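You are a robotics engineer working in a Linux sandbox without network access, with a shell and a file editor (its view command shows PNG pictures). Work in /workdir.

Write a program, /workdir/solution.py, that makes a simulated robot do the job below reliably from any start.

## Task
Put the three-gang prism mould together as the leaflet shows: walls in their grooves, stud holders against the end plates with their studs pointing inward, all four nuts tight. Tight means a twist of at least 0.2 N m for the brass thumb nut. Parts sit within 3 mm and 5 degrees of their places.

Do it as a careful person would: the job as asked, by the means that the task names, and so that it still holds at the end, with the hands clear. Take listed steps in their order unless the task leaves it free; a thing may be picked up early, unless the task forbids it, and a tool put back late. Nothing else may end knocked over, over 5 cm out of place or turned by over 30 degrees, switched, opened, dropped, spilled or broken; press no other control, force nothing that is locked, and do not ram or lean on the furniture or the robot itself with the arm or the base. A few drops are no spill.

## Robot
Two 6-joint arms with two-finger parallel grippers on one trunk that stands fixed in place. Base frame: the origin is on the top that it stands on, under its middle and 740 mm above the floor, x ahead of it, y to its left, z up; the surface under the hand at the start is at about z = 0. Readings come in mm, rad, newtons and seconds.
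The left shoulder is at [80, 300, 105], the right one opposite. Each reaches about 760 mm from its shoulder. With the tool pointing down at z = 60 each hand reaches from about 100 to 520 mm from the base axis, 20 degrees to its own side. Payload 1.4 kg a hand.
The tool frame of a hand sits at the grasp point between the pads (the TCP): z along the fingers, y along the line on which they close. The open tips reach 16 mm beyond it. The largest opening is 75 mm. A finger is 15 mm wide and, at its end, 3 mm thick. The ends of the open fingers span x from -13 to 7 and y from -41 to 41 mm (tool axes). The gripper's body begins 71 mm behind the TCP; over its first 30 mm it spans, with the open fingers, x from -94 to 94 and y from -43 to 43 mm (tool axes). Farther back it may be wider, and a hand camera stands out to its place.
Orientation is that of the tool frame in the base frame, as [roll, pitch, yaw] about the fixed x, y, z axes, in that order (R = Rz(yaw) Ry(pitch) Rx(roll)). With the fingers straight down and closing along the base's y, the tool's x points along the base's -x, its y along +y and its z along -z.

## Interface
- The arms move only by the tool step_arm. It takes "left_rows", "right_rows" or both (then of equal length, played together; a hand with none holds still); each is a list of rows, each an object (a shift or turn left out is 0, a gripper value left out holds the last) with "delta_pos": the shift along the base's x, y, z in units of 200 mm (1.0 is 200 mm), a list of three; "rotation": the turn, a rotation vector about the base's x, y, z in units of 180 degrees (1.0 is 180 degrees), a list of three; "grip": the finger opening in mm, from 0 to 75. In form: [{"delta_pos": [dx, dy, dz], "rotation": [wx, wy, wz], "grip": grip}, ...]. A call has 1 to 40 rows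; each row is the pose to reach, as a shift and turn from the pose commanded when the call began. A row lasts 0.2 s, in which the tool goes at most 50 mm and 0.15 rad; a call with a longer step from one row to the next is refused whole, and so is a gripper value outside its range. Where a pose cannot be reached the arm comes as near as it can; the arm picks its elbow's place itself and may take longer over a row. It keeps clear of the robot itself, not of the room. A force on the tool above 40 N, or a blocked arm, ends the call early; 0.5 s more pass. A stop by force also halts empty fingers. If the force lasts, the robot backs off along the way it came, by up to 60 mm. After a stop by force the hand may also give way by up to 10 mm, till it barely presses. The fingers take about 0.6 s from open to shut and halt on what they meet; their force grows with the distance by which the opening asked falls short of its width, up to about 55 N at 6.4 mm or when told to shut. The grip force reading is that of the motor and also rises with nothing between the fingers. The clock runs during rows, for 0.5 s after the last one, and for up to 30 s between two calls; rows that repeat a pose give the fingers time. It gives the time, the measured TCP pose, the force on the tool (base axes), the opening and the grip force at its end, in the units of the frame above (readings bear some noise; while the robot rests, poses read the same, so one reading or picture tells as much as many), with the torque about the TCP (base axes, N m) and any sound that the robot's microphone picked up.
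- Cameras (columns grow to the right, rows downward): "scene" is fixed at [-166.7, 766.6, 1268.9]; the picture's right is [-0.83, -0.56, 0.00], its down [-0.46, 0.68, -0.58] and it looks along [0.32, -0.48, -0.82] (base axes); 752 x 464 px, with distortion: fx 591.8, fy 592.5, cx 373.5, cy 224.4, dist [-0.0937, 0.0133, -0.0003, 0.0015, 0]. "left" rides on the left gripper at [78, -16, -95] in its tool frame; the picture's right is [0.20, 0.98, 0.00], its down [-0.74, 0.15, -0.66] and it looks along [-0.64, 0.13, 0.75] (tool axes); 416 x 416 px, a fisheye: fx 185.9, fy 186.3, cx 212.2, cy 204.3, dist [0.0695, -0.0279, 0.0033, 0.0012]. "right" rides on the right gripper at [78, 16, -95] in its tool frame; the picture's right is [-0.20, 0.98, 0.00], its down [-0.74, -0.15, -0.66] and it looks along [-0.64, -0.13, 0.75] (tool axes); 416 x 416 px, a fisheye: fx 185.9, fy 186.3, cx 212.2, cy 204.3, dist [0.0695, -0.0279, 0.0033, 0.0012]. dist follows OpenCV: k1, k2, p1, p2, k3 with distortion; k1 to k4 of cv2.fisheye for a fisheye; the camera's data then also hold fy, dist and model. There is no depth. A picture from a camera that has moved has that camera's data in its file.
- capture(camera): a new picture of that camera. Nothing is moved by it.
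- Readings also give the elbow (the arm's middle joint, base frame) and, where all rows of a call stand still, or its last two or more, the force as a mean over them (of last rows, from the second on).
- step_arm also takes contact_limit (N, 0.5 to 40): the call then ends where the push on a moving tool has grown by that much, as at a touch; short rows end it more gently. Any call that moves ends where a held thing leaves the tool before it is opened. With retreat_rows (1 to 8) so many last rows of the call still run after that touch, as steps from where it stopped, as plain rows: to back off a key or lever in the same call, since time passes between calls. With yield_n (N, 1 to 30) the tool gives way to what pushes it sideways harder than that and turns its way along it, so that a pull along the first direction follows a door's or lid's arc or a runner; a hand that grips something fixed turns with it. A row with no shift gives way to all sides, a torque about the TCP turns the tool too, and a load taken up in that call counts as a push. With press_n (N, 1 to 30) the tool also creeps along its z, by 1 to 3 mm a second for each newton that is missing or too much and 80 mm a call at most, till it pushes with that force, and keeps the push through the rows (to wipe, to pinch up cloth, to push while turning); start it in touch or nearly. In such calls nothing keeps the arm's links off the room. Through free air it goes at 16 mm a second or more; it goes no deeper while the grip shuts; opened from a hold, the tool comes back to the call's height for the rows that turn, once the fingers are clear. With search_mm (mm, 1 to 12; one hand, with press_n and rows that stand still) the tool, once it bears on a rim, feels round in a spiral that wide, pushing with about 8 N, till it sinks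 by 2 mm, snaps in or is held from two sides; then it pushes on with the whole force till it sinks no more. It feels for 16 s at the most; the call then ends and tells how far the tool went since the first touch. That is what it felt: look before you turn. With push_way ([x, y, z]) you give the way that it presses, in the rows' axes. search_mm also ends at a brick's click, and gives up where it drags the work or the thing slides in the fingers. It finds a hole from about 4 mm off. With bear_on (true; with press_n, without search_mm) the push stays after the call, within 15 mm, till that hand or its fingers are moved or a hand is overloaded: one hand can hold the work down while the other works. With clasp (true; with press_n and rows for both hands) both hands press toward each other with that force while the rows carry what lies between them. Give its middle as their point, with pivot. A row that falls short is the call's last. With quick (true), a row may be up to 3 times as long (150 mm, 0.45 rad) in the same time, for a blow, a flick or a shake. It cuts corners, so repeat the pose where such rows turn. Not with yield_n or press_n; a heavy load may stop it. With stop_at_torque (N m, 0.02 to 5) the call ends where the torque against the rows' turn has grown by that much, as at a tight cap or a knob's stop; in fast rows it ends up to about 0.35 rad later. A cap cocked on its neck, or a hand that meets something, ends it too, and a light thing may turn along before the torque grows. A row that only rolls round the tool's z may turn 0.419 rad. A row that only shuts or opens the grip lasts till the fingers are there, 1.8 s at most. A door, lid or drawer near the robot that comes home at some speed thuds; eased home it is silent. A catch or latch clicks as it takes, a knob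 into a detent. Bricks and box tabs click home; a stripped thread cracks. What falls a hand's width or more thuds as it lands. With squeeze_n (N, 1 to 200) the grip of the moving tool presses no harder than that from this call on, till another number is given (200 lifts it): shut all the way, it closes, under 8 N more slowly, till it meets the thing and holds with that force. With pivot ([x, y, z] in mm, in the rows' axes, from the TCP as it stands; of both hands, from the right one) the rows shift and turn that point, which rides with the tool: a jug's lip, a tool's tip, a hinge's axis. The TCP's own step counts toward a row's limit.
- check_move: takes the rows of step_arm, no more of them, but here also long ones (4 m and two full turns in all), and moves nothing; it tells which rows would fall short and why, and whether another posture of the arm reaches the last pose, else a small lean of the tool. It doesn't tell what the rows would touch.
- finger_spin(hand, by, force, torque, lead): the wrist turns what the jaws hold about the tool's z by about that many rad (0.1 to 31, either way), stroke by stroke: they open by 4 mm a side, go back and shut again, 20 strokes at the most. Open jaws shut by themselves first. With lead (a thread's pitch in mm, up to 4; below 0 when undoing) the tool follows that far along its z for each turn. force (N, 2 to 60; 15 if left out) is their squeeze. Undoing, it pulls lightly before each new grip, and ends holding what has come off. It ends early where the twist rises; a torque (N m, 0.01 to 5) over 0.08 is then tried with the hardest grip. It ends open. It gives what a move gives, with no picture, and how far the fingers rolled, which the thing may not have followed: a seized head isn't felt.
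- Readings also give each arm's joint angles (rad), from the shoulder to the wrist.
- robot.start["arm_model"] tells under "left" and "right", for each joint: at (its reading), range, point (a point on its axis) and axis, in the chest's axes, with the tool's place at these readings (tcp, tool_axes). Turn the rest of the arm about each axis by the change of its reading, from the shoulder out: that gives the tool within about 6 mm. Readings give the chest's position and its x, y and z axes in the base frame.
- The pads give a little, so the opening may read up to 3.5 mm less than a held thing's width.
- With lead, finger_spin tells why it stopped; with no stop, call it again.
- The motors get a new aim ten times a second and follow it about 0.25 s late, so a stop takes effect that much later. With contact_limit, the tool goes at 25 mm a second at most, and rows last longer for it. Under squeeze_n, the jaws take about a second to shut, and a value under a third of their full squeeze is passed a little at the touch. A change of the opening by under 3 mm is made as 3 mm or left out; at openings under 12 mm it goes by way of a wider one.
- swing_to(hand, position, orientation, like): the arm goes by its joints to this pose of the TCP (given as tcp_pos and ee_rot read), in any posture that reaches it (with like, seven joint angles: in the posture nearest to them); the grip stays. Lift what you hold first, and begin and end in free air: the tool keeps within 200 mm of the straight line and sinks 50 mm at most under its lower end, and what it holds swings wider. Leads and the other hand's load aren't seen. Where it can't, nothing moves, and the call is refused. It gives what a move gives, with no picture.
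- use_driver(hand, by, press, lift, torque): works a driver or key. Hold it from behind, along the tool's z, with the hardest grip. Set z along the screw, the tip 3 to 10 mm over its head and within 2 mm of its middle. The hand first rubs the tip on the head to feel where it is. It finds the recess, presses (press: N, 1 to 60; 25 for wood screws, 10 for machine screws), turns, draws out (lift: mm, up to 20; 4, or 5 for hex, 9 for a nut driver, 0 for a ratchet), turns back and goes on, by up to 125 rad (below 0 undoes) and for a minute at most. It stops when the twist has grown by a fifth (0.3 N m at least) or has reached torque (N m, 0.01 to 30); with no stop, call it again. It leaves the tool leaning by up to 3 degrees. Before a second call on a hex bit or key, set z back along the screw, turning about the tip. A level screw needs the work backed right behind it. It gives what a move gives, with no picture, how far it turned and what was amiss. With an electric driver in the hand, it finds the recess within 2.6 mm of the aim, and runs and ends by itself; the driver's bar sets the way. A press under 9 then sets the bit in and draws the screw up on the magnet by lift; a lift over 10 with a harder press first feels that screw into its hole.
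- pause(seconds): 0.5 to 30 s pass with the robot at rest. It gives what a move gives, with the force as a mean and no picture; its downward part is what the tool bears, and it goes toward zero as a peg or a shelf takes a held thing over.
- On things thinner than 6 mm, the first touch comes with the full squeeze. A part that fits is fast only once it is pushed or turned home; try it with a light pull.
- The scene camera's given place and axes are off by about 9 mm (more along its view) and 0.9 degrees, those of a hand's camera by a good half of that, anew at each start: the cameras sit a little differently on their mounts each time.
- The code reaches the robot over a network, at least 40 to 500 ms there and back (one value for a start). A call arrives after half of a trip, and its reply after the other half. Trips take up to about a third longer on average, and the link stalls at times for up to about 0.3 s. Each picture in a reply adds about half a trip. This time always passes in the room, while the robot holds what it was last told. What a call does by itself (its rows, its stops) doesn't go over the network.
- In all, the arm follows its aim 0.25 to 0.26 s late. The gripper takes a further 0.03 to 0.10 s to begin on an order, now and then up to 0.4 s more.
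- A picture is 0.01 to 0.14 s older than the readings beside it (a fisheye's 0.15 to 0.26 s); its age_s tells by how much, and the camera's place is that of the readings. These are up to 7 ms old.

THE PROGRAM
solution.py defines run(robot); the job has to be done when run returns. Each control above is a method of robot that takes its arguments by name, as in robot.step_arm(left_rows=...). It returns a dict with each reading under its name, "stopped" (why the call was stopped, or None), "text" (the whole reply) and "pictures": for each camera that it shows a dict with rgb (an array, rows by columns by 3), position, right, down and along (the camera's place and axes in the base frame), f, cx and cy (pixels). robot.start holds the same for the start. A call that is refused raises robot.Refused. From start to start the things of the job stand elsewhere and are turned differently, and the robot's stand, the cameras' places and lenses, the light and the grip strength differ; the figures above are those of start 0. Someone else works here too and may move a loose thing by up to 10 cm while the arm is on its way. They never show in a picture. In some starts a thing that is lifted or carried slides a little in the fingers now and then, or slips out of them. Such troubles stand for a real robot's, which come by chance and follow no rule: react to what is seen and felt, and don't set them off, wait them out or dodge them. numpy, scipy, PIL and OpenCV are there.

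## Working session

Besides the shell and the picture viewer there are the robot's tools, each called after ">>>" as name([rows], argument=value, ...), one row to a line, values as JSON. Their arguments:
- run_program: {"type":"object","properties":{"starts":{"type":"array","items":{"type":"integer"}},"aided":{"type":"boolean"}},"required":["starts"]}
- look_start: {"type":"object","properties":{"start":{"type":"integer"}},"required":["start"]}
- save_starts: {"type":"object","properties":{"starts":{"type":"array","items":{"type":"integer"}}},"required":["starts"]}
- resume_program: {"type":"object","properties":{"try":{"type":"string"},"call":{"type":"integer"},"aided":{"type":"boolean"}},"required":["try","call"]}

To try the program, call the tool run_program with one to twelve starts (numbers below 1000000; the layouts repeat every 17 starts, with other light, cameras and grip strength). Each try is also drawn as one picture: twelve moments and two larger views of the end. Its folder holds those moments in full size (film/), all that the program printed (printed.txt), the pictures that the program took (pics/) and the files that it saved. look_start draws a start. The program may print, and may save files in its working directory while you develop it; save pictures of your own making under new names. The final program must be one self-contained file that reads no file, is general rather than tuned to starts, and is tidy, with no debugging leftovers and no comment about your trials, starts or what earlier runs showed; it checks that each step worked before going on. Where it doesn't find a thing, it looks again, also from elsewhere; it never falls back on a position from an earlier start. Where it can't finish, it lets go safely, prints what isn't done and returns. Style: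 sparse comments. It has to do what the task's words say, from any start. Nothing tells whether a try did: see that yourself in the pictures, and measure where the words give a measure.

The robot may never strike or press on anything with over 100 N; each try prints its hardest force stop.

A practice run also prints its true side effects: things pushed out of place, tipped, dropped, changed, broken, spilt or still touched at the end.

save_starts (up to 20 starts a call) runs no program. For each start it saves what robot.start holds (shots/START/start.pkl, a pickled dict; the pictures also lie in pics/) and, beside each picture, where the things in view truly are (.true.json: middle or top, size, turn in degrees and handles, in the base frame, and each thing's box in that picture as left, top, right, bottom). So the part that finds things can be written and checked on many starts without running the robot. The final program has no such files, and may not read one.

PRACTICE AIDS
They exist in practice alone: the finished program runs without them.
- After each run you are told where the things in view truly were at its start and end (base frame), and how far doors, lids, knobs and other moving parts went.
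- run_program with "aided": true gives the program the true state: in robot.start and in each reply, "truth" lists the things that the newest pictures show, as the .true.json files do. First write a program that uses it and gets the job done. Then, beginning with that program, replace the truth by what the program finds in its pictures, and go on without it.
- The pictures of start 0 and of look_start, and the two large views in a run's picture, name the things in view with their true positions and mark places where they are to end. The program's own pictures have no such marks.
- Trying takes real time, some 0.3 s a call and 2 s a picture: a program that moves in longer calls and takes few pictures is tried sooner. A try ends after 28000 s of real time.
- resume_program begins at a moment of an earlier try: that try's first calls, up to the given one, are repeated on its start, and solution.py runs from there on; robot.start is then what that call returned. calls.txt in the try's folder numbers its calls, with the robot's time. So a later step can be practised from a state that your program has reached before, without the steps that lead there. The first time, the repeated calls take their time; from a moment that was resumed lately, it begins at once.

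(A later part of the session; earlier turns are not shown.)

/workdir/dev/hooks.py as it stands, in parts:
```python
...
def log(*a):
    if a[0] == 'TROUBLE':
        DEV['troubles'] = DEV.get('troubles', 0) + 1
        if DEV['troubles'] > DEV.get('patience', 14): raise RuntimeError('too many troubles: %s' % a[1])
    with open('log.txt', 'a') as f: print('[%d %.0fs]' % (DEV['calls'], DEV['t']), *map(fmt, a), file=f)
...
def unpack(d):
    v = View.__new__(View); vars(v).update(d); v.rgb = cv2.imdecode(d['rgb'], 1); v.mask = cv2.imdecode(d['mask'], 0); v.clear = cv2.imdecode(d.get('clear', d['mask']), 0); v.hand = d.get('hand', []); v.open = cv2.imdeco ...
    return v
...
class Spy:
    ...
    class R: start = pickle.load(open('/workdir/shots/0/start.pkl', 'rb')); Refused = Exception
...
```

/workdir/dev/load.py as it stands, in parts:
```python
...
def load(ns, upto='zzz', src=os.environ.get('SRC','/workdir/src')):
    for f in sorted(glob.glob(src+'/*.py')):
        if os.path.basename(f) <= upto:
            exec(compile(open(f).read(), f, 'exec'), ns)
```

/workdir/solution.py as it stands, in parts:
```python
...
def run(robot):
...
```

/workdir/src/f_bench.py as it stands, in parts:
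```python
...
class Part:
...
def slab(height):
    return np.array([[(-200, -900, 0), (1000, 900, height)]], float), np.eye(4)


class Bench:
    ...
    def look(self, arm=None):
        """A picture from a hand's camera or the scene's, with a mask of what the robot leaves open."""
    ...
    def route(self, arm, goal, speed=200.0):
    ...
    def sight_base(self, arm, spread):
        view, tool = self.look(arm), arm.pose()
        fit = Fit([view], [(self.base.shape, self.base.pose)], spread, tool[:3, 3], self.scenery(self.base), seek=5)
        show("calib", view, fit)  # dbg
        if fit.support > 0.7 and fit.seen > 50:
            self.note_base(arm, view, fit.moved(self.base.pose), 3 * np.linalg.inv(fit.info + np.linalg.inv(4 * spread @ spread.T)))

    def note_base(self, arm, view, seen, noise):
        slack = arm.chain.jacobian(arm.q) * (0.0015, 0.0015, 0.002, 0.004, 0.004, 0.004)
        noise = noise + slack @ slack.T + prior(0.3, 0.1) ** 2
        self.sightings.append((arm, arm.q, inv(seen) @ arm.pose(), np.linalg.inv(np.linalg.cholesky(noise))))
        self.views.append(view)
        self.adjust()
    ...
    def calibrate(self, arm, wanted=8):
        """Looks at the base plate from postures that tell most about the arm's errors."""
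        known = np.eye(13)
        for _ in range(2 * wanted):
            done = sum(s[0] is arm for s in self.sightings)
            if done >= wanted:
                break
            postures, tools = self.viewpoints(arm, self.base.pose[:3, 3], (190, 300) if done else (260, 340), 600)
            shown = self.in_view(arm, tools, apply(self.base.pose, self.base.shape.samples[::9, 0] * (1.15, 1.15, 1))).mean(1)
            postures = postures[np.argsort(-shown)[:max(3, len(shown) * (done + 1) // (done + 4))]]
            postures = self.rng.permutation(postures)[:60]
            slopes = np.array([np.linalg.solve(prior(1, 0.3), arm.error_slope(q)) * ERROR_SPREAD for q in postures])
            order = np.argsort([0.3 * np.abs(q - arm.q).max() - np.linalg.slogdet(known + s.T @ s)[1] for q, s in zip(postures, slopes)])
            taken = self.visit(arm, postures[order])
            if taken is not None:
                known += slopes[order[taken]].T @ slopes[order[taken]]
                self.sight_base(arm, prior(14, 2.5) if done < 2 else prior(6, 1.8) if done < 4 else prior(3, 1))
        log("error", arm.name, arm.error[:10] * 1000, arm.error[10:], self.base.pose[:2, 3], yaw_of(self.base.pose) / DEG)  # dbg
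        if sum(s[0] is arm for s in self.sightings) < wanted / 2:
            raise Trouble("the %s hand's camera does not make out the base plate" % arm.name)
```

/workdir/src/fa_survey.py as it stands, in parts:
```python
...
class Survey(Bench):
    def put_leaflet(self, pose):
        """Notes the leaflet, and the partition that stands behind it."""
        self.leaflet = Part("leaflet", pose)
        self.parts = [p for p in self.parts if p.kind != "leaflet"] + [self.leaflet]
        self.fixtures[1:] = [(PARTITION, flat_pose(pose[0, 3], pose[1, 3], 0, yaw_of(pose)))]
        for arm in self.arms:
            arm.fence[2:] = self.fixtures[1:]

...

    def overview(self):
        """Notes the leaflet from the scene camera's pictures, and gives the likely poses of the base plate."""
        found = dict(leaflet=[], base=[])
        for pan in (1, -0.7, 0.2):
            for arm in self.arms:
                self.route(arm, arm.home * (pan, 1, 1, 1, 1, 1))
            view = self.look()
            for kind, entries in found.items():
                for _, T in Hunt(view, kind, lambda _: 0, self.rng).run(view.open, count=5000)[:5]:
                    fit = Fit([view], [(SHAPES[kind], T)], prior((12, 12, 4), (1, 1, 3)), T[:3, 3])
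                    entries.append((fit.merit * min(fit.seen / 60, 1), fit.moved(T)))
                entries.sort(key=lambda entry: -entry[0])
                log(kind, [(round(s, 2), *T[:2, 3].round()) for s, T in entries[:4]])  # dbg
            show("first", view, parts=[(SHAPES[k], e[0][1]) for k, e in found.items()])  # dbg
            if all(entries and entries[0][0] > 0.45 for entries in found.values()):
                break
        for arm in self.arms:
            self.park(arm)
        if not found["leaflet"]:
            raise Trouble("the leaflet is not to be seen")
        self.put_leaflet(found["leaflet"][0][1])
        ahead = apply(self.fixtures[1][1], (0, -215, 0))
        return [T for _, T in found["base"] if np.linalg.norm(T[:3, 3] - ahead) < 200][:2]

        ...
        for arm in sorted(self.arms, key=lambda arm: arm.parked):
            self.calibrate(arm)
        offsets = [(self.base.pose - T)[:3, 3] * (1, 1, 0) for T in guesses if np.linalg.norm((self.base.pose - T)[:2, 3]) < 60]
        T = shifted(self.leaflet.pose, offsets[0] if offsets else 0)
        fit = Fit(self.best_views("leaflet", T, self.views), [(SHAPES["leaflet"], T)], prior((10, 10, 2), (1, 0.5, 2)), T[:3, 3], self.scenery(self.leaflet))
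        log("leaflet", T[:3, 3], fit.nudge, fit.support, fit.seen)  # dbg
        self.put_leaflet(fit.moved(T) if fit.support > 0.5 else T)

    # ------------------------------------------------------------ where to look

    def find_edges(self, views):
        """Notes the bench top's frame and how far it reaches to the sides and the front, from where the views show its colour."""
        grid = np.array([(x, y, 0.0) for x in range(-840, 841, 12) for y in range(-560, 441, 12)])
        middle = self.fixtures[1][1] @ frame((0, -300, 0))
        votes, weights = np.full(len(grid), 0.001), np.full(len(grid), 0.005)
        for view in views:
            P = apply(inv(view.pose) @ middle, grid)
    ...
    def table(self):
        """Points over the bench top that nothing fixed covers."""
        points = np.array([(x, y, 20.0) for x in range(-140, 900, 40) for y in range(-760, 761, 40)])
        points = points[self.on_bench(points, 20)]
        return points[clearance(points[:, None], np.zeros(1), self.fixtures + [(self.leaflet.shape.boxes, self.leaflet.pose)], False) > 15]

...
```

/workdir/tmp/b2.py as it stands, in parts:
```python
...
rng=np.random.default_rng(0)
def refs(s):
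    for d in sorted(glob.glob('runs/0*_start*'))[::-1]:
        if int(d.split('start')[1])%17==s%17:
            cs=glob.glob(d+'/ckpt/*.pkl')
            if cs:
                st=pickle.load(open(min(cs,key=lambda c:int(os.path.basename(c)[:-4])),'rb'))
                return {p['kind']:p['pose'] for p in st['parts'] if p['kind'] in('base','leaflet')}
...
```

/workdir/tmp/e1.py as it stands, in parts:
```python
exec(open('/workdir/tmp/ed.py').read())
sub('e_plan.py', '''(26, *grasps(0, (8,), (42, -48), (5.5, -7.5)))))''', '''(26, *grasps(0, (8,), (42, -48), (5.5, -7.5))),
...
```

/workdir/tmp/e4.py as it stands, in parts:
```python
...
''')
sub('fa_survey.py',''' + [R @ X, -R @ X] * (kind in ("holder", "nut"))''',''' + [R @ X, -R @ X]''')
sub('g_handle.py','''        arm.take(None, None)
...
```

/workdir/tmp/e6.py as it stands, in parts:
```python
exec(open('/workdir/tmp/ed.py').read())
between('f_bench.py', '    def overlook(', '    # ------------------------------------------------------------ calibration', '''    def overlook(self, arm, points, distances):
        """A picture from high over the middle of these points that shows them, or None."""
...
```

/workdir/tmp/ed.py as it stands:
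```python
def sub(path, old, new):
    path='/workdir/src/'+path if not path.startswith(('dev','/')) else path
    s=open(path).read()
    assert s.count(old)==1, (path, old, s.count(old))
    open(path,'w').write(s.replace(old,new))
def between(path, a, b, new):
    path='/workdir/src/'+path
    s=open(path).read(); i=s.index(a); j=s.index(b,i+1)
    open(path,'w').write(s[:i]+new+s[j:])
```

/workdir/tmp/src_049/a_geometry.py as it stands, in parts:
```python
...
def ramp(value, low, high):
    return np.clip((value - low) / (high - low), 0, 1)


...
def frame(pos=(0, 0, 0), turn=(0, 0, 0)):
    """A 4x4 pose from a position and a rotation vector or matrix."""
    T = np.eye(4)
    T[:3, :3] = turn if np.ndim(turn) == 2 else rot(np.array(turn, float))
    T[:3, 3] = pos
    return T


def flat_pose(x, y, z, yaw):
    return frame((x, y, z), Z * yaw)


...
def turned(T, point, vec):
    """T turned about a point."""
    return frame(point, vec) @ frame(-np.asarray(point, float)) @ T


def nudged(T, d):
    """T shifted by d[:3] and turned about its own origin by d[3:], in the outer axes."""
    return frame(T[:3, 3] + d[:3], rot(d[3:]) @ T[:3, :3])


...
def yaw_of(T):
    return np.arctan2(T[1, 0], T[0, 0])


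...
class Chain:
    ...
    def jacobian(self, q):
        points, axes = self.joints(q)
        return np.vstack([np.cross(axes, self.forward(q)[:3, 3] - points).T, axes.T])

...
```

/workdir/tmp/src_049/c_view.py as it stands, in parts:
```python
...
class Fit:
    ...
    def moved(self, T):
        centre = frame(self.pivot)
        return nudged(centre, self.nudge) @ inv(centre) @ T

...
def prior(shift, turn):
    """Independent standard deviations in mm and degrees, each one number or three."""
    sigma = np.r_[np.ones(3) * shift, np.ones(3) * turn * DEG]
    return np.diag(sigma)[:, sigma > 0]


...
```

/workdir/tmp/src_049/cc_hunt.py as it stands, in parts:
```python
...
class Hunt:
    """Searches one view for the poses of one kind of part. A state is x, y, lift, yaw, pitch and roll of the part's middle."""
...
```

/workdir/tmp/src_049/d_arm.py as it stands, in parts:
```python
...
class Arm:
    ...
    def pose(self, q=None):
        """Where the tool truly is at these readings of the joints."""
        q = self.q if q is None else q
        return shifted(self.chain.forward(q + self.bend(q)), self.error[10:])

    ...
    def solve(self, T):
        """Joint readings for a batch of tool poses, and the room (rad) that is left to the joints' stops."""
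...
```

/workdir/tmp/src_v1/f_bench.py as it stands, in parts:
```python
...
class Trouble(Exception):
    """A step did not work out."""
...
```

View /workdir/tmp/a.png

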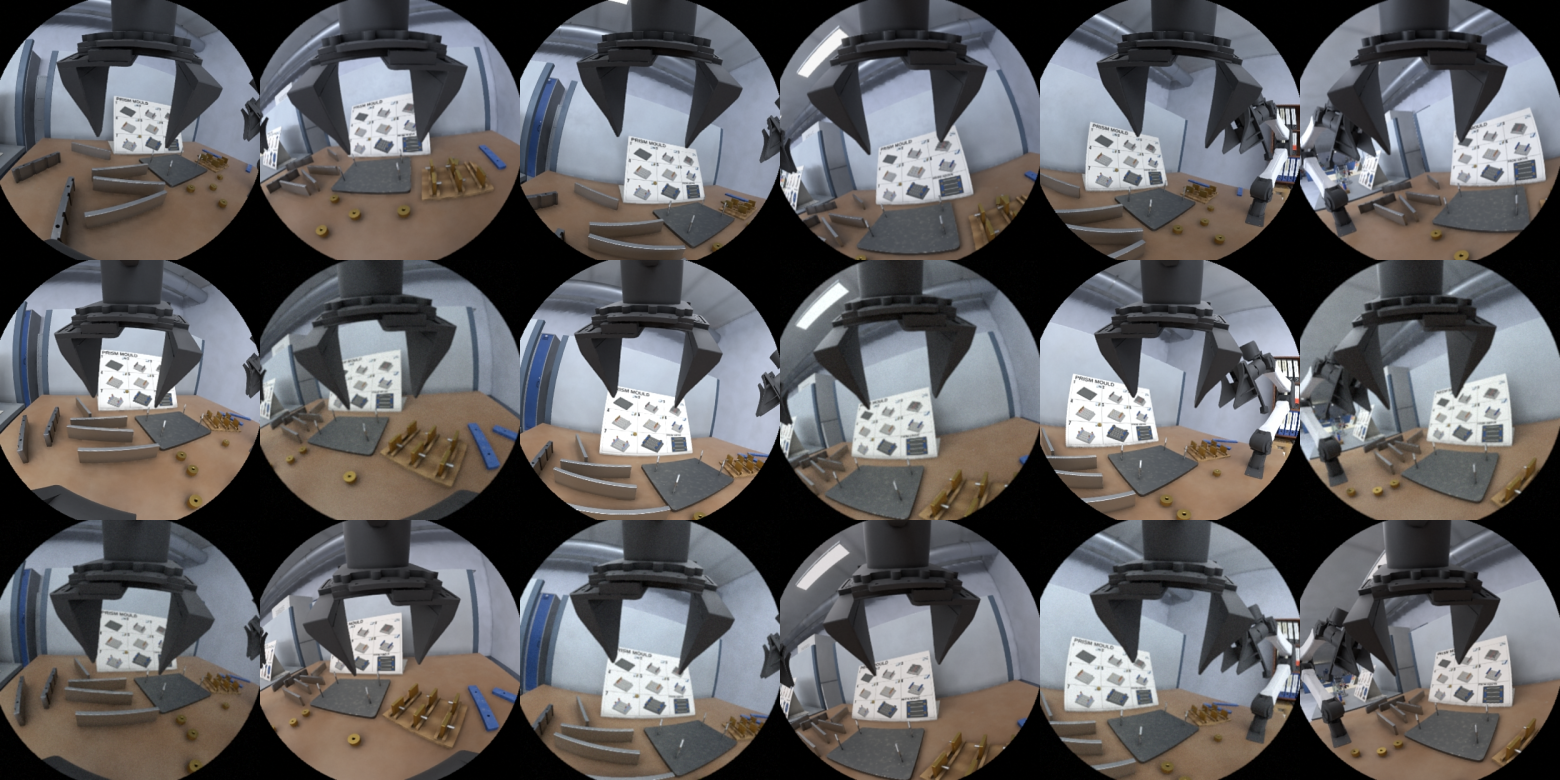

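```bash
cd /workdir; python3 - <<'EOF'
exec(open('/workdir/tmp/ed.py').read())
between('fa_survey.py','    def overview(self):','    # ------------------------------------------------------------ where to look','''    def spot_base(self, view):
        """The merit of the base plate's best fit to a view whose pitch is known only roughly, its pose as seen, and its pose on the table."""
        eye, results = view.pose, [(0, None, None)]
        for pitch in range(-13, 9, 3):
            view.pose = turned(eye, eye[:3, 3], eye[:3, 0] * pitch * DEG)
            for _, T in Hunt(view, "base", lambda _: -12, self.rng).run(view.open, 1, (15, 0.02, 0.02))[:2]:
                fit = Fit([view], [(SHAPES["base"], T)], prior(8, 2), T[:3, 3])
                T = fit.moved(T)
                flat = turned(T, eye[:3, 3], np.cross(T[:3, 2], Z))
                merit = fit.merit * min(fit.seen / 60, 1) * ramp(abs(flat[2, 3]), 45, 20)
                results.append((merit, eye @ inv(view.pose) @ T, flat_pose(flat[0, 3], flat[1, 3], 0, yaw_of(flat))))
        view.pose = eye
        return max(results, key=lambda entry: entry[0])

    def glances(self):
        """Pictures from postures that are drawn in too far to meet anything, each with its arm and joint readings."""
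        for pan in (-0.7, -1.3):
            for arm in self.arms:
                aside = self.rng.uniform(0, 0.5) * (self.setbacks > 0)
                self.route(arm, arm.home * (pan + aside, 1, 1, 1, 1, 1) + (0, 0, 0, 0.35 - aside / 2, 0, 0))
            for arm in self.arms:
                yield arm, self.look(arm), arm.q

    def find_base(self):
        """Notes the base plate where two or more glances agree on it."""
        found = [(*self.spot_base(view), arm, view, q) for arm, view, q in self.glances()]
        found = [entry for entry in found if entry[0] > 0.5]
        alike = lambda A, B: np.linalg.norm((A - B)[:2, 3]) < 75 and abs(A[:3, 0] @ B[:3, 0]) > 0.98
        log("base", [(round(f[0], 2), *f[2][:2, 3].round(), round(yaw_of(f[2]) / DEG)) for f in found])  # dbg
        found = max(([entry for entry in found if alike(entry[2], first[2])] for first in found),
                    key=lambda group: sum(entry[0] for entry in group), default=[])
        if len(found) < 2:
            raise Trouble("the base plate is not to be seen")
        flat = found[0][2]
        self.base = Part("base", flat @ frame(turn=Z * np.pi * (flat[1, 0] < 0)))
        self.parts, self.sightings, self.views = [self.base], [], []
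        for _, seen, _, arm, view, q in found:
            seen = seen @ frame(turn=Z * np.pi * (seen[:3, 0] @ self.base.pose[:3, 0] < 0))
            self.note_base(arm, q, view, inv(seen) @ view.pose @ inv(arm.mount), prior(4, 1) ** 2)

    def find_leaflet(self):
        """Gives the pose, in the base plate's frame, of the leaflet that stands behind it."""
        results = []
        for view in self.views:
            for _, T in Hunt(view, "leaflet", lambda _: 0, self.rng).run(view.open, count=5000)[:5]:
                ahead = flat_pose(T[0, 3], T[1, 3], 0, yaw_of(T)) @ frame((0, -215, 0))
                if np.linalg.norm((ahead - self.base.pose)[:3, 3]) < 200:
                    fits = [Fit([other], [(SHAPES["leaflet"], T)], prior((12, 12, 6), (1, 1, 2)), T[:3, 3]) for other in self.views]
                    merits = np.array([max(fit.merit, 0.01) for fit in fits])
                    results.append((merits.mean(), nudged(T, np.average([fit.nudge for fit in fits], 0, merits ** 3))))
        merit, T = max(results, key=lambda entry: entry[0], default=(0, None))
        log("leaflet", [(round(s, 2), *T[:3, 3].round()) for s, T in sorted(results, key=lambda e: -e[0])])  # dbg
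        if merit < 0.25:
            raise Trouble("the leaflet is not to be seen")
        return inv(self.base.pose) @ T

    def get_bearings(self):
        """Finds the base plate and the leaflet, and calibrates both arms on the plate."""
        self.find_base()
        leaflet = self.find_leaflet()
        self.put_leaflet(self.base.pose @ leaflet)
        for arm in self.arms:
            self.unseen = [slab(50), (SHAPES["leaflet"].boxes + [[(-25, 0, 0), (25, 25, 25)]], self.leaflet.pose)]
            self.calibrate(arm)
            self.put_leaflet(self.base.pose @ leaflet)

''')
sub('f_bench.py','''            self.note_base(arm, view, fit.moved(self.base.pose), 3 * np.linalg.inv(fit.info + np.linalg.inv(4 * spread @ spread.T)))

    def note_base(self, arm, view, seen, noise):
        slack = arm.chain.jacobian(arm.q) * (0.0015, 0.0015, 0.002, 0.004, 0.004, 0.004)
        noise = noise + slack @ slack.T + prior(0.3, 0.1) ** 2
        self.sightings.append((arm, arm.q, inv(seen) @ arm.pose(), np.linalg.inv(np.linalg.cholesky(noise))))
''','''            noise = 3 * np.linalg.inv(fit.info + np.linalg.inv(4 * spread @ spread.T))
            self.note_base(arm, arm.q, view, inv(fit.moved(self.base.pose)) @ tool, noise)

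    def note_base(self, arm, q, view, tool, noise):
        """Adds a sighting: joint readings, and the tool's pose in the base plate's frame that the view shows for them."""
        slack = arm.chain.jacobian(q) * (0.0015, 0.0015, 0.002, 0.004, 0.004, 0.004)
        noise = noise + slack @ slack.T + prior(0.3, 0.1) ** 2
        self.sightings.append((arm, q, tool, np.linalg.inv(np.linalg.cholesky(noise))))
''')
sub('f_bench.py','''        known = np.eye(13)
        for _ in range(2 * wanted):
            done = sum(s[0] is arm for s in self.sightings)
''','''        known, before = np.eye(13), len(self.sightings)
        for _ in range(2 * wanted):
            done = len(self.sightings) - before
''')
sub('f_bench.py','if sum(s[0] is arm for s in self.sightings) < wanted / 2:','if len(self.sightings) - before < wanted / 2:')
EOF
cat > tmp/b4.py <<'EOF'
exec(open('/workdir/tmp/b2.py').read().split("if __name__")[0])
exec(open('/workdir/dev/hooks.py').read())
class Rb: start = pickle.load(open('/workdir/shots/0/start.pkl', 'rb')); Refused = Exception
globals()['log'] = lambda *a: print('   ',*map(fmt, a)) if a[0]!='adjust' else 0
for s in map(int,sys.argv[1:]):
    d=pickle.load(open('runs/050_start%s/boot.pkl'%s,'rb')); R=refs(s); b=Job(Rb()); t=time.process_time()
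    gl=[]
    for v in d['views']:
        if v['name']=='scene' or v['pitch']==0: continue
        arm=b.arms[v['name']=='right']; view=unpack(v['view']); arm.mount=inv(v['tool'])@view.pose
        gl.append((arm,view,arm.solve(v['tool'])[0]))
    if s==76: print(gl[0][2]-b.arms[0].home, gl[1][2]-b.arms[1].home)
    b.glances=lambda: gl
    print(s)
    try:
        b.find_base(); L=b.find_leaflet()
        print('    base err',gap(R['base'],b.base.pose)/(1,1,1,DEG,DEG,DEG),'leaflet rel err',gap(inv(R['base'])@R['leaflet'],L)/(1,1,1,DEG,DEG,DEG),'%.0fs'%(time.process_time()-t),flush=True)
    except Trouble as e: print('FAIL',e)
EOF
(python3 tmp/b4.py 76 64 77 120 73 74 > tmp/a.out 2>&1 &); python3 tmp/b4.py 66 82 68 54 81 60 | cut -c1-200; sleep 5; cut -c1-200 tmp/a.out
```

```text
66
[ 1.18  0.01  0.   -0.35 -0.   -0.  ] [ 1.19 -0.01 -0.   -0.35  0.01  0.  ]
76
Traceback (most recent call last):
  File "/workdir/tmp/b4.py", line 16, in <module>
    b.find_base(); L=b.find_leaflet()
    ~~~~~~~~~~~^^
  File "/workdir/src/fa_survey.py", line 52, in find_base
    found = [(*self.spot_base(view), arm, view, q) for arm, view, q in self.glances()]
               ~~~~~~~~~~~~~~^^^^^^
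  File "/workdir/src/fa_survey.py", line 33, in spot_base
    fit = Fit([view], [(SHAPES["base"], T)], prior(8, 2), T[:3, 3])
  File "<string>", line 32, in _init
  File "<string>", line 32, in _init
  File "<string>", line 32, in _init
  [Previous line repeated 994 more times]
RecursionError: maximum recursion depth exceededTraceback (most recent call last):
  File "/workdir/tmp/b4.py", line 16, in <module>
    b.find_base(); L=b.find_leaflet()
    ~~~~~~~~~~~^^
  File "/workdir/src/fa_survey.py", line 52, in find_base
    found = [(*self.spot_base(view), arm, view, q) for arm, view, q in self.glances()]
               ~~~~~~~~~~~~~~^^^^^^
  File "/workdir/src/fa_survey.py", line 33, in spot_base
    fit = Fit([view], [(SHAPES["base"], T)], prior(8, 2), T[:3, 3])
  File "<string>", line 32, in _init
  File "<string>", line 32, in _init
  File "<string>", line 32, in _init
  [Previous line repeated 994 more times]
RecursionError: maximum recursion depth exceeded
```

```bash
cd /workdir; ls; cat src/fa_survey.py; cat tmp/b4.py
```

```text
dev
pics
runs
shots
solution.py
src
start0
tmp


# ---------------------------------------------------------------- finding the parts

class Survey(Bench):
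    def put_leaflet(self, pose):
        """Notes the leaflet, and the partition that stands behind it."""
        self.leaflet = Part("leaflet", pose)
        self.parts = [p for p in self.parts if p.kind != "leaflet"] + [self.leaflet]
        self.fixtures[1:] = [(PARTITION, flat_pose(pose[0, 3], pose[1, 3], 0, yaw_of(pose)))]
        for arm in self.arms:
            arm.fence[2:] = self.fixtures[1:]

    def fold_up(self):
        """Draws both arms in and finds where their cameras sit."""
        for arm in self.arms:
            self.route(arm, np.r_[arm.q[0], arm.home[1:]])
            found = self.find_mount(arm)
            for pan in (0.5, -0.4, 1):
                if not found:
                    self.route(arm, arm.home * (pan, 1, 1, 1, 1, 1))
                    found = self.find_mount(arm)
            self.park(arm)
            if not found:
                raise Trouble("the %s hand's camera does not make out its fingers" % arm.name)

    def spot_base(self, view):
        """The merit of the base plate's best fit to a view whose pitch is known only roughly, its pose as seen, and its pose on the table."""
        eye, results = view.pose, [(0, None, None)]
        for pitch in range(-13, 9, 3):
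            view.pose = turned(eye, eye[:3, 3], eye[:3, 0] * pitch * DEG)
            for _, T in Hunt(view, "base", lambda _: -12, self.rng).run(view.open, 1, (15, 0.02, 0.02))[:2]:
                fit = Fit([view], [(SHAPES["base"], T)], prior(8, 2), T[:3, 3])
                T = fit.moved(T)
                flat = turned(T, eye[:3, 3], np.cross(T[:3, 2], Z))
                merit = fit.merit * min(fit.seen / 60, 1) * ramp(abs(flat[2, 3]), 45, 20)
                results.append((merit, eye @ inv(view.pose) @ T, flat_pose(flat[0, 3], flat[1, 3], 0, yaw_of(flat))))
        view.pose = eye
        return max(results, key=lambda entry: entry[0])

    def glances(self):
        """Pictures from postures that are drawn in too far to meet anything, each with its arm and joint readings."""
        for pan in (-0.7, -1.3):
            for arm in self.arms:
                aside = self.rng.uniform(0, 0.5) * (self.setbacks > 0)
                self.route(arm, arm.home * (pan + aside, 1, 1, 1, 1, 1) + (0, 0, 0, 0.35 - aside / 2, 0, 0))
            for arm in self.arms:
                yield arm, self.look(arm), arm.q

    def find_base(self):
        """Notes the base plate where two or more glances agree on it."""
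        found = [(*self.spot_base(view), arm, view, q) for arm, view, q in self.glances()]
        found = [entry for entry in found if entry[0] > 0.5]
        alike = lambda A, B: np.linalg.norm((A - B)[:2, 3]) < 75 and abs(A[:3, 0] @ B[:3, 0]) > 0.98
        log("base", [(round(f[0], 2), *f[2][:2, 3].round(), round(yaw_of(f[2]) / DEG)) for f in found])  # dbg
        found = max(([entry for entry in found if alike(entry[2], first[2])] for first in found),
                    key=lambda group: sum(entry[0] for entry in group), default=[])
        if len(found) < 2:
            raise Trouble("the base plate is not to be seen")
        flat = found[0][2]
        self.base = Part("base", flat @ frame(turn=Z * np.pi * (flat[1, 0] < 0)))
        self.parts, self.sightings, self.views = [self.base], [], []
        for _, seen, _, arm, view, q in found:
            seen = seen @ frame(turn=Z * np.pi * (seen[:3, 0] @ self.base.pose[:3, 0] < 0))
            self.note_base(arm, q, view, inv(seen) @ view.pose @ inv(arm.mount), prior(4, 1) ** 2)

    def find_leaflet(self):
        """Gives the pose, in the base plate's frame, of the leaflet that stands behind it."""
        results = []
        for view in self.views:
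            for _, T in Hunt(view, "leaflet", lambda _: 0, self.rng).run(view.open, count=5000)[:5]:
                ahead = flat_pose(T[0, 3], T[1, 3], 0, yaw_of(T)) @ frame((0, -215, 0))
                if np.linalg.norm((ahead - self.base.pose)[:3, 3]) < 200:
                    fits = [Fit([other], [(SHAPES["leaflet"], T)], prior((12, 12, 6), (1, 1, 2)), T[:3, 3]) for other in self.views]
                    merits = np.array([max(fit.merit, 0.01) for fit in fits])
                    results.append((merits.mean(), nudged(T, np.average([fit.nudge for fit in fits], 0, merits ** 3))))
        merit, T = max(results, key=lambda entry: entry[0], default=(0, None))
        log("leaflet", [(round(s, 2), *T[:3, 3].round()) for s, T in sorted(results, key=lambda e: -e[0])])  # dbg
        if merit < 0.25:
            raise Trouble("the leaflet is not to be seen")
        return inv(self.base.pose) @ T

    def get_bearings(self):
        """Finds the base plate and the leaflet, and calibrates both arms on the plate."""
        self.find_base()
        leaflet = self.find_leaflet()
        self.put_leaflet(self.base.pose @ leaflet)
        for arm in self.arms:
            self.unseen = [slab(50), (SHAPES["leaflet"].boxes + [[(-25, 0, 0), (25, 25, 25)]], self.leaflet.pose)]
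            self.calibrate(arm)
            self.put_leaflet(self.base.pose @ leaflet)

    # ------------------------------------------------------------ where to look

    def find_edges(self, views):
        """Notes the bench top's frame and how far it reaches to the sides and the front, from where the views show its colour."""
        grid = np.array([(x, y, 0.0) for x in range(-840, 841, 12) for y in range(-560, 441, 12)])
        middle = self.fixtures[1][1] @ frame((0, -300, 0))
        votes, weights = np.full(len(grid), 0.001), np.full(len(grid), 0.005)
        for view in views:
            P = apply(inv(view.pose) @ middle, grid)
            uv = view.project(P)
            weight = view.shows(uv, view.open) * (P[:, 2] > 0) * (300 / np.linalg.norm(P, axis=1)) ** 4
            votes += weight * (1 - 2 * np.maximum(sample(view.colour("steel"), uv), sample(view.colour("blue"), uv)))
            weights += weight
        options = []
        for yaw in np.arange(-12, 13) * DEG:
            x, y, _ = (grid @ rot(Z * yaw)).T
            sums = [np.bincount((out[band] / 12).astype(int), (votes / weights)[band]).cumsum() for out, band in (
                (-x, (x < 0) & (abs(y) < 320)), (x, (x > 0) & (abs(y) < 320)), (-y, (y < 0) & (abs(x) < 480)))]
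            step = sum(np.take(s, s.argmax() + np.array([-3, 0, 3]), mode="clip") @ (-1, 2, -1) for s in sums)
            options.append((step, yaw, [12 * s.argmax() + 12 for s in sums]))
        _, yaw, (left, right, front) = max(options)
        self.top = middle @ frame(turn=Z * yaw), np.array([(-max(left, 450), -max(front, 300)), (max(right, 450), 370)])
        log("bench", yaw / DEG, left, right, front)  # dbg

    def on_bench(self, points, margin=0):
        local, (low, high) = apply(inv(self.top[0]), points)[..., :2], self.top[1]
        return ((local > low + margin) & (local < high - margin)).all(-1)

    def table(self):
        """Points over the bench top that nothing fixed covers."""
        points = np.array([(x, y, 20.0) for x in range(-140, 900, 40) for y in range(-760, 761, 40)])
        points = points[self.on_bench(points, 20)]
        return points[clearance(points[:, None], np.zeros(1), self.fixtures + [(self.leaflet.shape.boxes, self.leaflet.pose)], False) > 15]

    def covered(self, view, eyes, points, mask):
        """How well a camera like the view's, at each of these poses, shows each point within a mask."""
        P = (points - eyes[:, None, :3, 3]) @ eyes[:, :3, :3]
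        distance = np.linalg.norm(P, axis=-1)
        steep = (eyes[:, None, 2, 3] - points[:, 2]) / distance
        return (view.shows(view.project(P), mask) * ramp(distance, 520, 340) * ramp(steep, 0.45, 0.7)
                * ramp(P[..., 2] / distance, 0.42, 0.68))

    def shown(self, view, points, *skip):
        return self.covered(view, view.pose[None], points, view.open)[0] * ~hidden(points, view, self.scenery(*skip))

    def best_views(self, kind, T, views, count=3):
        points = apply(T, corners_of(kind))
        worth = [self.shown(v, points, self.leaflet).mean() / np.linalg.norm(v.pose[:3, 3] - T[:3, 3]) for v in views]
        return [views[i] for i in np.argsort(worth)[::-1][:count] if worth[i] >= 0.3 * max(worth)]

    def explore(self, points, views, least):
        """Adds the picture that does most to show each of these points twice with its surroundings, if one is worth taking."""
        inner = lambda mask: cv2.erode(mask, cv2.getStructuringElement(cv2.MORPH_ELLIPSE, (31, 31)))
        shown = [self.covered(view, view.pose[None], points, inner(view.open))[0] for view in views]
        wanted = np.clip(1 - 0.65 * sum(shown, np.zeros(len(points))), 0, 1)
        options = []
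        for arm in [arm for arm in self.arms if arm.part] or self.arms:
            mine = wanted * (np.linalg.norm(points - arm.chain.point[0], axis=1) < 850)
            for target in points[self.rng.choice(len(points), 10, p=mine / mine.sum())] if mine.sum() > 0.1 else []:
                postures, tools = self.viewpoints(arm, target, (230, 430), 80)
                if len(postures):
                    gain = np.minimum(0.65 * self.covered(arm.view, tools @ arm.mount, points, inner(arm.view.clear)), wanted).sum(1)
                    gain *= (0.75 if arm.parked else 1) / (1 + 0.1 * np.abs(postures - arm.q).max(1))
                    options.append((gain.max(), arm, postures[gain.argmax()]))
        for gain, arm, posture in sorted(options, key=lambda entry: -entry[0])[:5]:
            if gain > least and self.visit(arm, [posture]) is not None:
                views.append(self.look(arm))
                log("explore", gain, wanted.sum())  # dbg
                show("survey", views[-1])  # dbg
                return True
        return False

    # ------------------------------------------------------------ what the pictures show

    def floor(self, places):
        """The height of what lies under these places: the table, the rack or the mould."""
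        height = np.zeros(len(places))
        for part in self.mould() + [p for p in self.parts if p.kind == "rack"]:
            size = part.shape.boxes[0, 1]
            inside = (np.abs(apply(inv(part.pose), np.c_[places, height])[:, :2]) < size[:2]).all(1)
            height[inside] = np.maximum(height[inside], part.pose[2, 3] + size[2])
        return height

    def fresh(self, view, kind, loose):
        """The pixels that show the bench, less those that known things of this kind's colour take up."""
        h, w = view.mask.shape
        eye, grid = view.pose[:3, 3], np.stack(np.meshgrid(np.arange(2, w, 4), np.arange(2, h, 4)), -1)
        rays = view.rays(grid.reshape(-1, 2)) @ view.pose[:3, :3].T
        ground = eye + rays * (-eye[2] / np.minimum(rays[:, 2:], -0.01))
        free = self.on_bench(ground, -20) & (rays[:, 2] < -0.3)
        known = [p for p in self.parts if p is self.leaflet or COLOURS[p.kind] == COLOURS[kind] and not (loose and p is self.base)]
        for boxes, T in self.fixtures[:1] + [(p.shape.boxes, p.pose) for p in known]:
            free[free] = ~blocked(apply(inv(T), ground[free]), apply(inv(T), eye), boxes + [[-4] * 3, [4] * 3])
        return view.open * cv2.resize(free.reshape(grid.shape[:2]).astype(np.uint8), (w, h), interpolation=cv2.INTER_NEAREST)

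    def rested(self, kind, T, within=6):
        """The pose near this one in which the part rests on what is under it, and level if it is so within these degrees."""
        middle, R = apply(T, middle_of(kind)), T[:3, :3]
        ups = [R @ rot(-X * rest * DEG) @ up for rest in RESTS[kind] for up in (Z, -Z)] + [R @ X, -R @ X]
        up = max(ups, key=lambda up: up[2])
        if up[2] > np.cos(within * DEG):
            R = rot(unit(np.cross(up, Z)) * np.arccos(min(up[2], 1))) @ R
        points = (part_balls(kind, 0)[:, :3] - middle_of(kind)) @ R.T
        floors = np.zeros(len(points)) if kind == "rack" else self.floor(middle[:2] + points[:, :2])
        heights = np.r_[np.unique(floors) - points[:, 2].min(), (floors - points[:, 2]).max()]
        middle[2] = heights[np.argmin(np.abs(heights - middle[2]))]
        return frame(middle, R) @ frame(-middle_of(kind))

    def weigh(self, kind, T, views, others, lean=1.0):
        """How well the views bear out a part near this pose, how much of it they show, and its pose."""
        shape, centre = SHAPES[kind], apply(T, middle_of(kind))
        spread = prior((5, 5, 3.5), (lean, lean, max(lean, 250 / np.ptp(shape.boxes[..., 0]))))
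        rows = []
        for view in views:
            fit = Fit([view], [(shape, T)], spread, centre, others, seek=2)
            pose = fit.moved(T)
            merit = fit.merit * ramp(share(view, COLOURS[kind], tinted(kind, pose), others), 0.1, 0.6)
            if kind == "holder":
                stud = apply(pose, np.linspace((0, 8, 19.5), (0, 16, 19.5), 6))
                merit *= ramp(share(view, "steel", stud, others + [(BARE_HOLDER, pose)], 0.3), -0.6, 0.4)
            if fit.seen > 10:
                rows.append((merit, fit.seen, fit.nudge))
        if not rows:
            return 0.0, 0.0, T
        merit, seen, nudges = map(np.array, zip(*rows))
        nudge = np.average(nudges, 0, seen * np.maximum(merit, 0.01) ** 3)
        result = merit @ seen / seen.sum(), seen.sum(), nudged(frame(centre), nudge) @ frame(-centre) @ T
        if lean > 1 and result[0] > 0.4:
            level = self.rested(kind, result[2], 50)
            if np.linalg.norm(gap(level, result[2])[3:]) > 6 * DEG:
                return max(result, self.weigh(kind, level, views, others), key=lambda entry: entry[0])
        return result

    def overlaps(self, kind, T):
        things = [(p.shape.boxes, p.pose) for p in self.parts if p.kind not in ("rack", "base") or kind == "rack"]
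        core = np.c_[middle_of(kind) + 0.6 * (part_balls(kind, 0)[:, :3] - middle_of(kind)), part_balls(kind, 0)[:, 3]]
        return room_for(core, T[None], things + self.fixtures[:1], False)[0] < -1

    def missing(self, *kinds):
        return sum(COUNTS[kind] - sum(p.kind == kind for p in self.parts) for kind in kinds or KINDS)

    def candidates(self, views, kinds, loose):
        """Unlike poses, the likeliest first, in which these views may show the missing parts."""
        pool, kept = [], []
        for view, kind in product(views, [kind for kind in kinds if self.missing(kind)]):
            hunt, fresh = Hunt(view, kind, (lambda _: 0) if kind == "rack" else self.floor, self.rng), self.fresh(view, kind, loose)
            found = hunt.run(fresh, 3, (6, 0.1, 0.25), 5000) if loose else hunt.run(fresh)
            pool += [(score, kind, T) for score, T in found if score > 0.35]
        for _, kind, T in sorted(pool, key=lambda entry: -entry[0]):
            marks = np.r_[apply(T, middle_of(kind)), 30 * np.abs(T[:3, :2]).ravel()]
            if not any(k == kind and np.abs(marks - m).max() < 5 for k, m in kept):
                kept.append((kind, marks))
                if self.missing(kind) and not self.overlaps(kind, T):
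                    yield kind, T

    def find_rack(self, views):
        results = [self.weigh(kind, T, self.best_views(kind, T, views), self.scenery())
                   for kind, T in islice(self.candidates(views, ["rack"], False), 8)]
        merit, _, T = max(results, key=lambda entry: entry[0], default=(0, 0, None))
        log("rack", sorted(round(r[0], 2) for r in results))  # dbg
        if merit > 0.3:
            self.parts.append(Part("rack", self.rested("rack", T)))

    def detect(self, views, loose=False, fresh=0):
        """Adds the missing parts that these views, or the last so many, show, the plainest first; loose ones may lie in any way."""
        doubtful = []
        for kind, T in islice(self.candidates(views[-fresh:], KINDS, loose), 20 if fresh else 80):
            shown, lean = self.best_views(kind, T, views), 4.0 if loose or kind == "holder" else 1.0
            results = [self.weigh(k, pose, shown, self.scenery(), lean) + (k,) for k, pose in rivals(kind, T)]
            merit, seen, T, kind = max(results, key=lambda entry: entry[0])
            merit = merit * ramp(seen, 15, 25 if kind in ("nut", "holder") else 70) - 0.2 * (apply(T, middle_of(kind))[2] > PLATE + HEIGHT)
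            if merit > 0.7:
                self.admit(kind, T)
            elif merit > 0.55 and all(np.linalg.norm(T[:3, 3] - place) > 30 for place in self.ghosts):
                doubtful.append((min(merit, self.weigh(kind, self.rested(kind, T), shown, self.scenery(), lean)[0]), kind, T))
            log("weighed", kind, [round(r[0], 2) for r in results], seen, T[:3, 3].round(), round(yaw_of(T) / DEG), T[2, :3]) if merit > 0.55 else 0  # dbg
        for merit, kind, T in sorted(doubtful, key=lambda entry: -entry[0]):
            if merit > 0.55:
                self.admit(kind, T)

    def admit(self, kind, T):
        """Adds a part at the resting pose near this one, if it can be there."""
        pose = self.rested(kind, T)
        middle = apply(pose, middle_of(kind))
        beside = room_for(part_balls(kind, 0), pose[None], [(self.leaflet.shape.boxes, self.leaflet.pose)], False)[0]
        on_plate = (np.abs(apply(inv(self.base.pose), middle)[:2]) < (145, 120)).all()
        expected = COLOURS[kind] != "steel" or not on_plate or any(np.linalg.norm(hint - middle) < 150 for hint in self.hints)
        if expected and self.missing(kind) and not self.overlaps(kind, pose) and self.on_bench(middle, 12) and beside > 3 and abs(pose[2, 3] - T[2, 3]) < 12:
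            self.parts.append(Part(kind, pose))
            log("found", kind, pose[:3, 3].round())  # dbg

    def survey(self, views):
        """Looks all over the bench for the rack and the parts."""
        self.unseen = [slab(50)]
        for _ in range(20):
            self.find_edges(self.views + views)
            if not self.explore(self.table(), views, 3.5):
                break
        if self.missing("rack"):
            self.find_rack(views)
        self.detect(views)
        self.detect(views, True)
        self.search()

    def search(self):
        """Looks for missing parts, first where they were last known to be."""
        table = self.table()
        areas = [table[np.linalg.norm((table - hint)[:, :2], axis=1) < radius] for radius in (90, 180) for hint in self.hints]
        self.unseen, taken = [slab(80)], []
        for points in areas + [table]:
            views = []
            while self.missing() and len(points) and len(views) < 20 and self.explore(points, views, 0.006 * len(points) + 0.7):
                taken.append(views[-1])
                if self.missing("rack") and self.missing("holder"):
                    self.find_rack(taken)
                self.detect(taken, fresh=1)
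                self.detect(taken, True, fresh=1)
        self.unseen, self.hints = [], []

    def lose(self, part):
        log("LOST", part.kind, part.pose[:3, 3])  # dbg
        self.parts.remove(part)
        self.hints.append(part.pose[:3, 3])
        if not part.handled:
            self.ghosts.append(part.pose[:3, 3])

    def review(self, view, place, target=None):
        """Brings the loose things round a place up to date from a view; False if one is gone or is not as it was taken to be."""
        same = True
        loose = [p for p in self.parts if p.kind in COUNTS and p.seat is None and all(p is not arm.part for arm in self.arms)]
        for part in sorted(loose, key=lambda p: (p is target, p.kind != "rack")):
            away = clearance(place[None, None], np.zeros(1) + 150, [(part.shape.boxes, part.pose)], False)[0] + 150
            shown = self.shown(view, apply(part.pose, corners_of(part.kind) * (0.9, 0.9, 1)), part).mean()
            if part is not target and (away > 160 or shown < 0.35):
                continue
            lean = 4.0 if part.kind == "holder" else 1.0 if abs(part.pose[2, 2]) > 0.999 else 3.0
            looks = [(k, T) for k, T in rivals(part.kind, part.pose) if k == part.kind][:2 if part is target else 1]
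            results = [self.weigh(k, T, [view], self.scenery(part), lean) for k, T in looks]
            flipped = len(results) > 1 and results[1][0] > results[0][0] + 0.06
            merit, _, T = results[int(flipped)]
            show("review " + part.kind, view, parts=[(part.shape, T)]) if part is target and merit < 0.6 else 0  # dbg
            log("review", part.kind, part is target, shown, [round(r[0], 2) for r in results], results[0][1], gap(part.pose, T)[:3])  # dbg
            if merit > (0.35 if part.kind == "rack" else 0.45) and (away < 100 or part is target):
                part.pose, same = self.rested(part.kind, T), same and not flipped
            elif part is target or merit < 0.15 and shown > 0.6 and part.kind != "rack":
                self.lose(part)
                same = False
        return same
exec(open('/workdir/tmp/b2.py').read().split("if __name__")[0])
exec(open('/workdir/dev/hooks.py').read())
class Rb: start = pickle.load(open('/workdir/shots/0/start.pkl', 'rb')); Refused = Exception
globals()['log'] = lambda *a: print('   ',*map(fmt, a)) if a[0]!='adjust' else 0
for s in map(int,sys.argv[1:]):
    d=pickle.load(open('runs/050_start%s/boot.pkl'%s,'rb')); R=refs(s); b=Job(Rb()); t=time.process_time()
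    gl=[]
    for v in d['views']:
        if v['name']=='scene' or v['pitch']==0: continue
        arm=b.arms[v['name']=='right']; view=unpack(v['view']); arm.mount=inv(v['tool'])@view.pose
        gl.append((arm,view,arm.solve(v['tool'])[0]))
    if s==76: print(gl[0][2]-b.arms[0].home, gl[1][2]-b.arms[1].home)
    b.glances=lambda: gl
    print(s)
    try:
        b.find_base(); L=b.find_leaflet()
        print('    base err',gap(R['base'],b.base.pose)/(1,1,1,DEG,DEG,DEG),'leaflet rel err',gap(inv(R['base'])@R['leaflet'],L)/(1,1,1,DEG,DEG,DEG),'%.0fs'%(time.process_time()-t),flush=True)
    except Trouble as e: print('FAIL',e)
```

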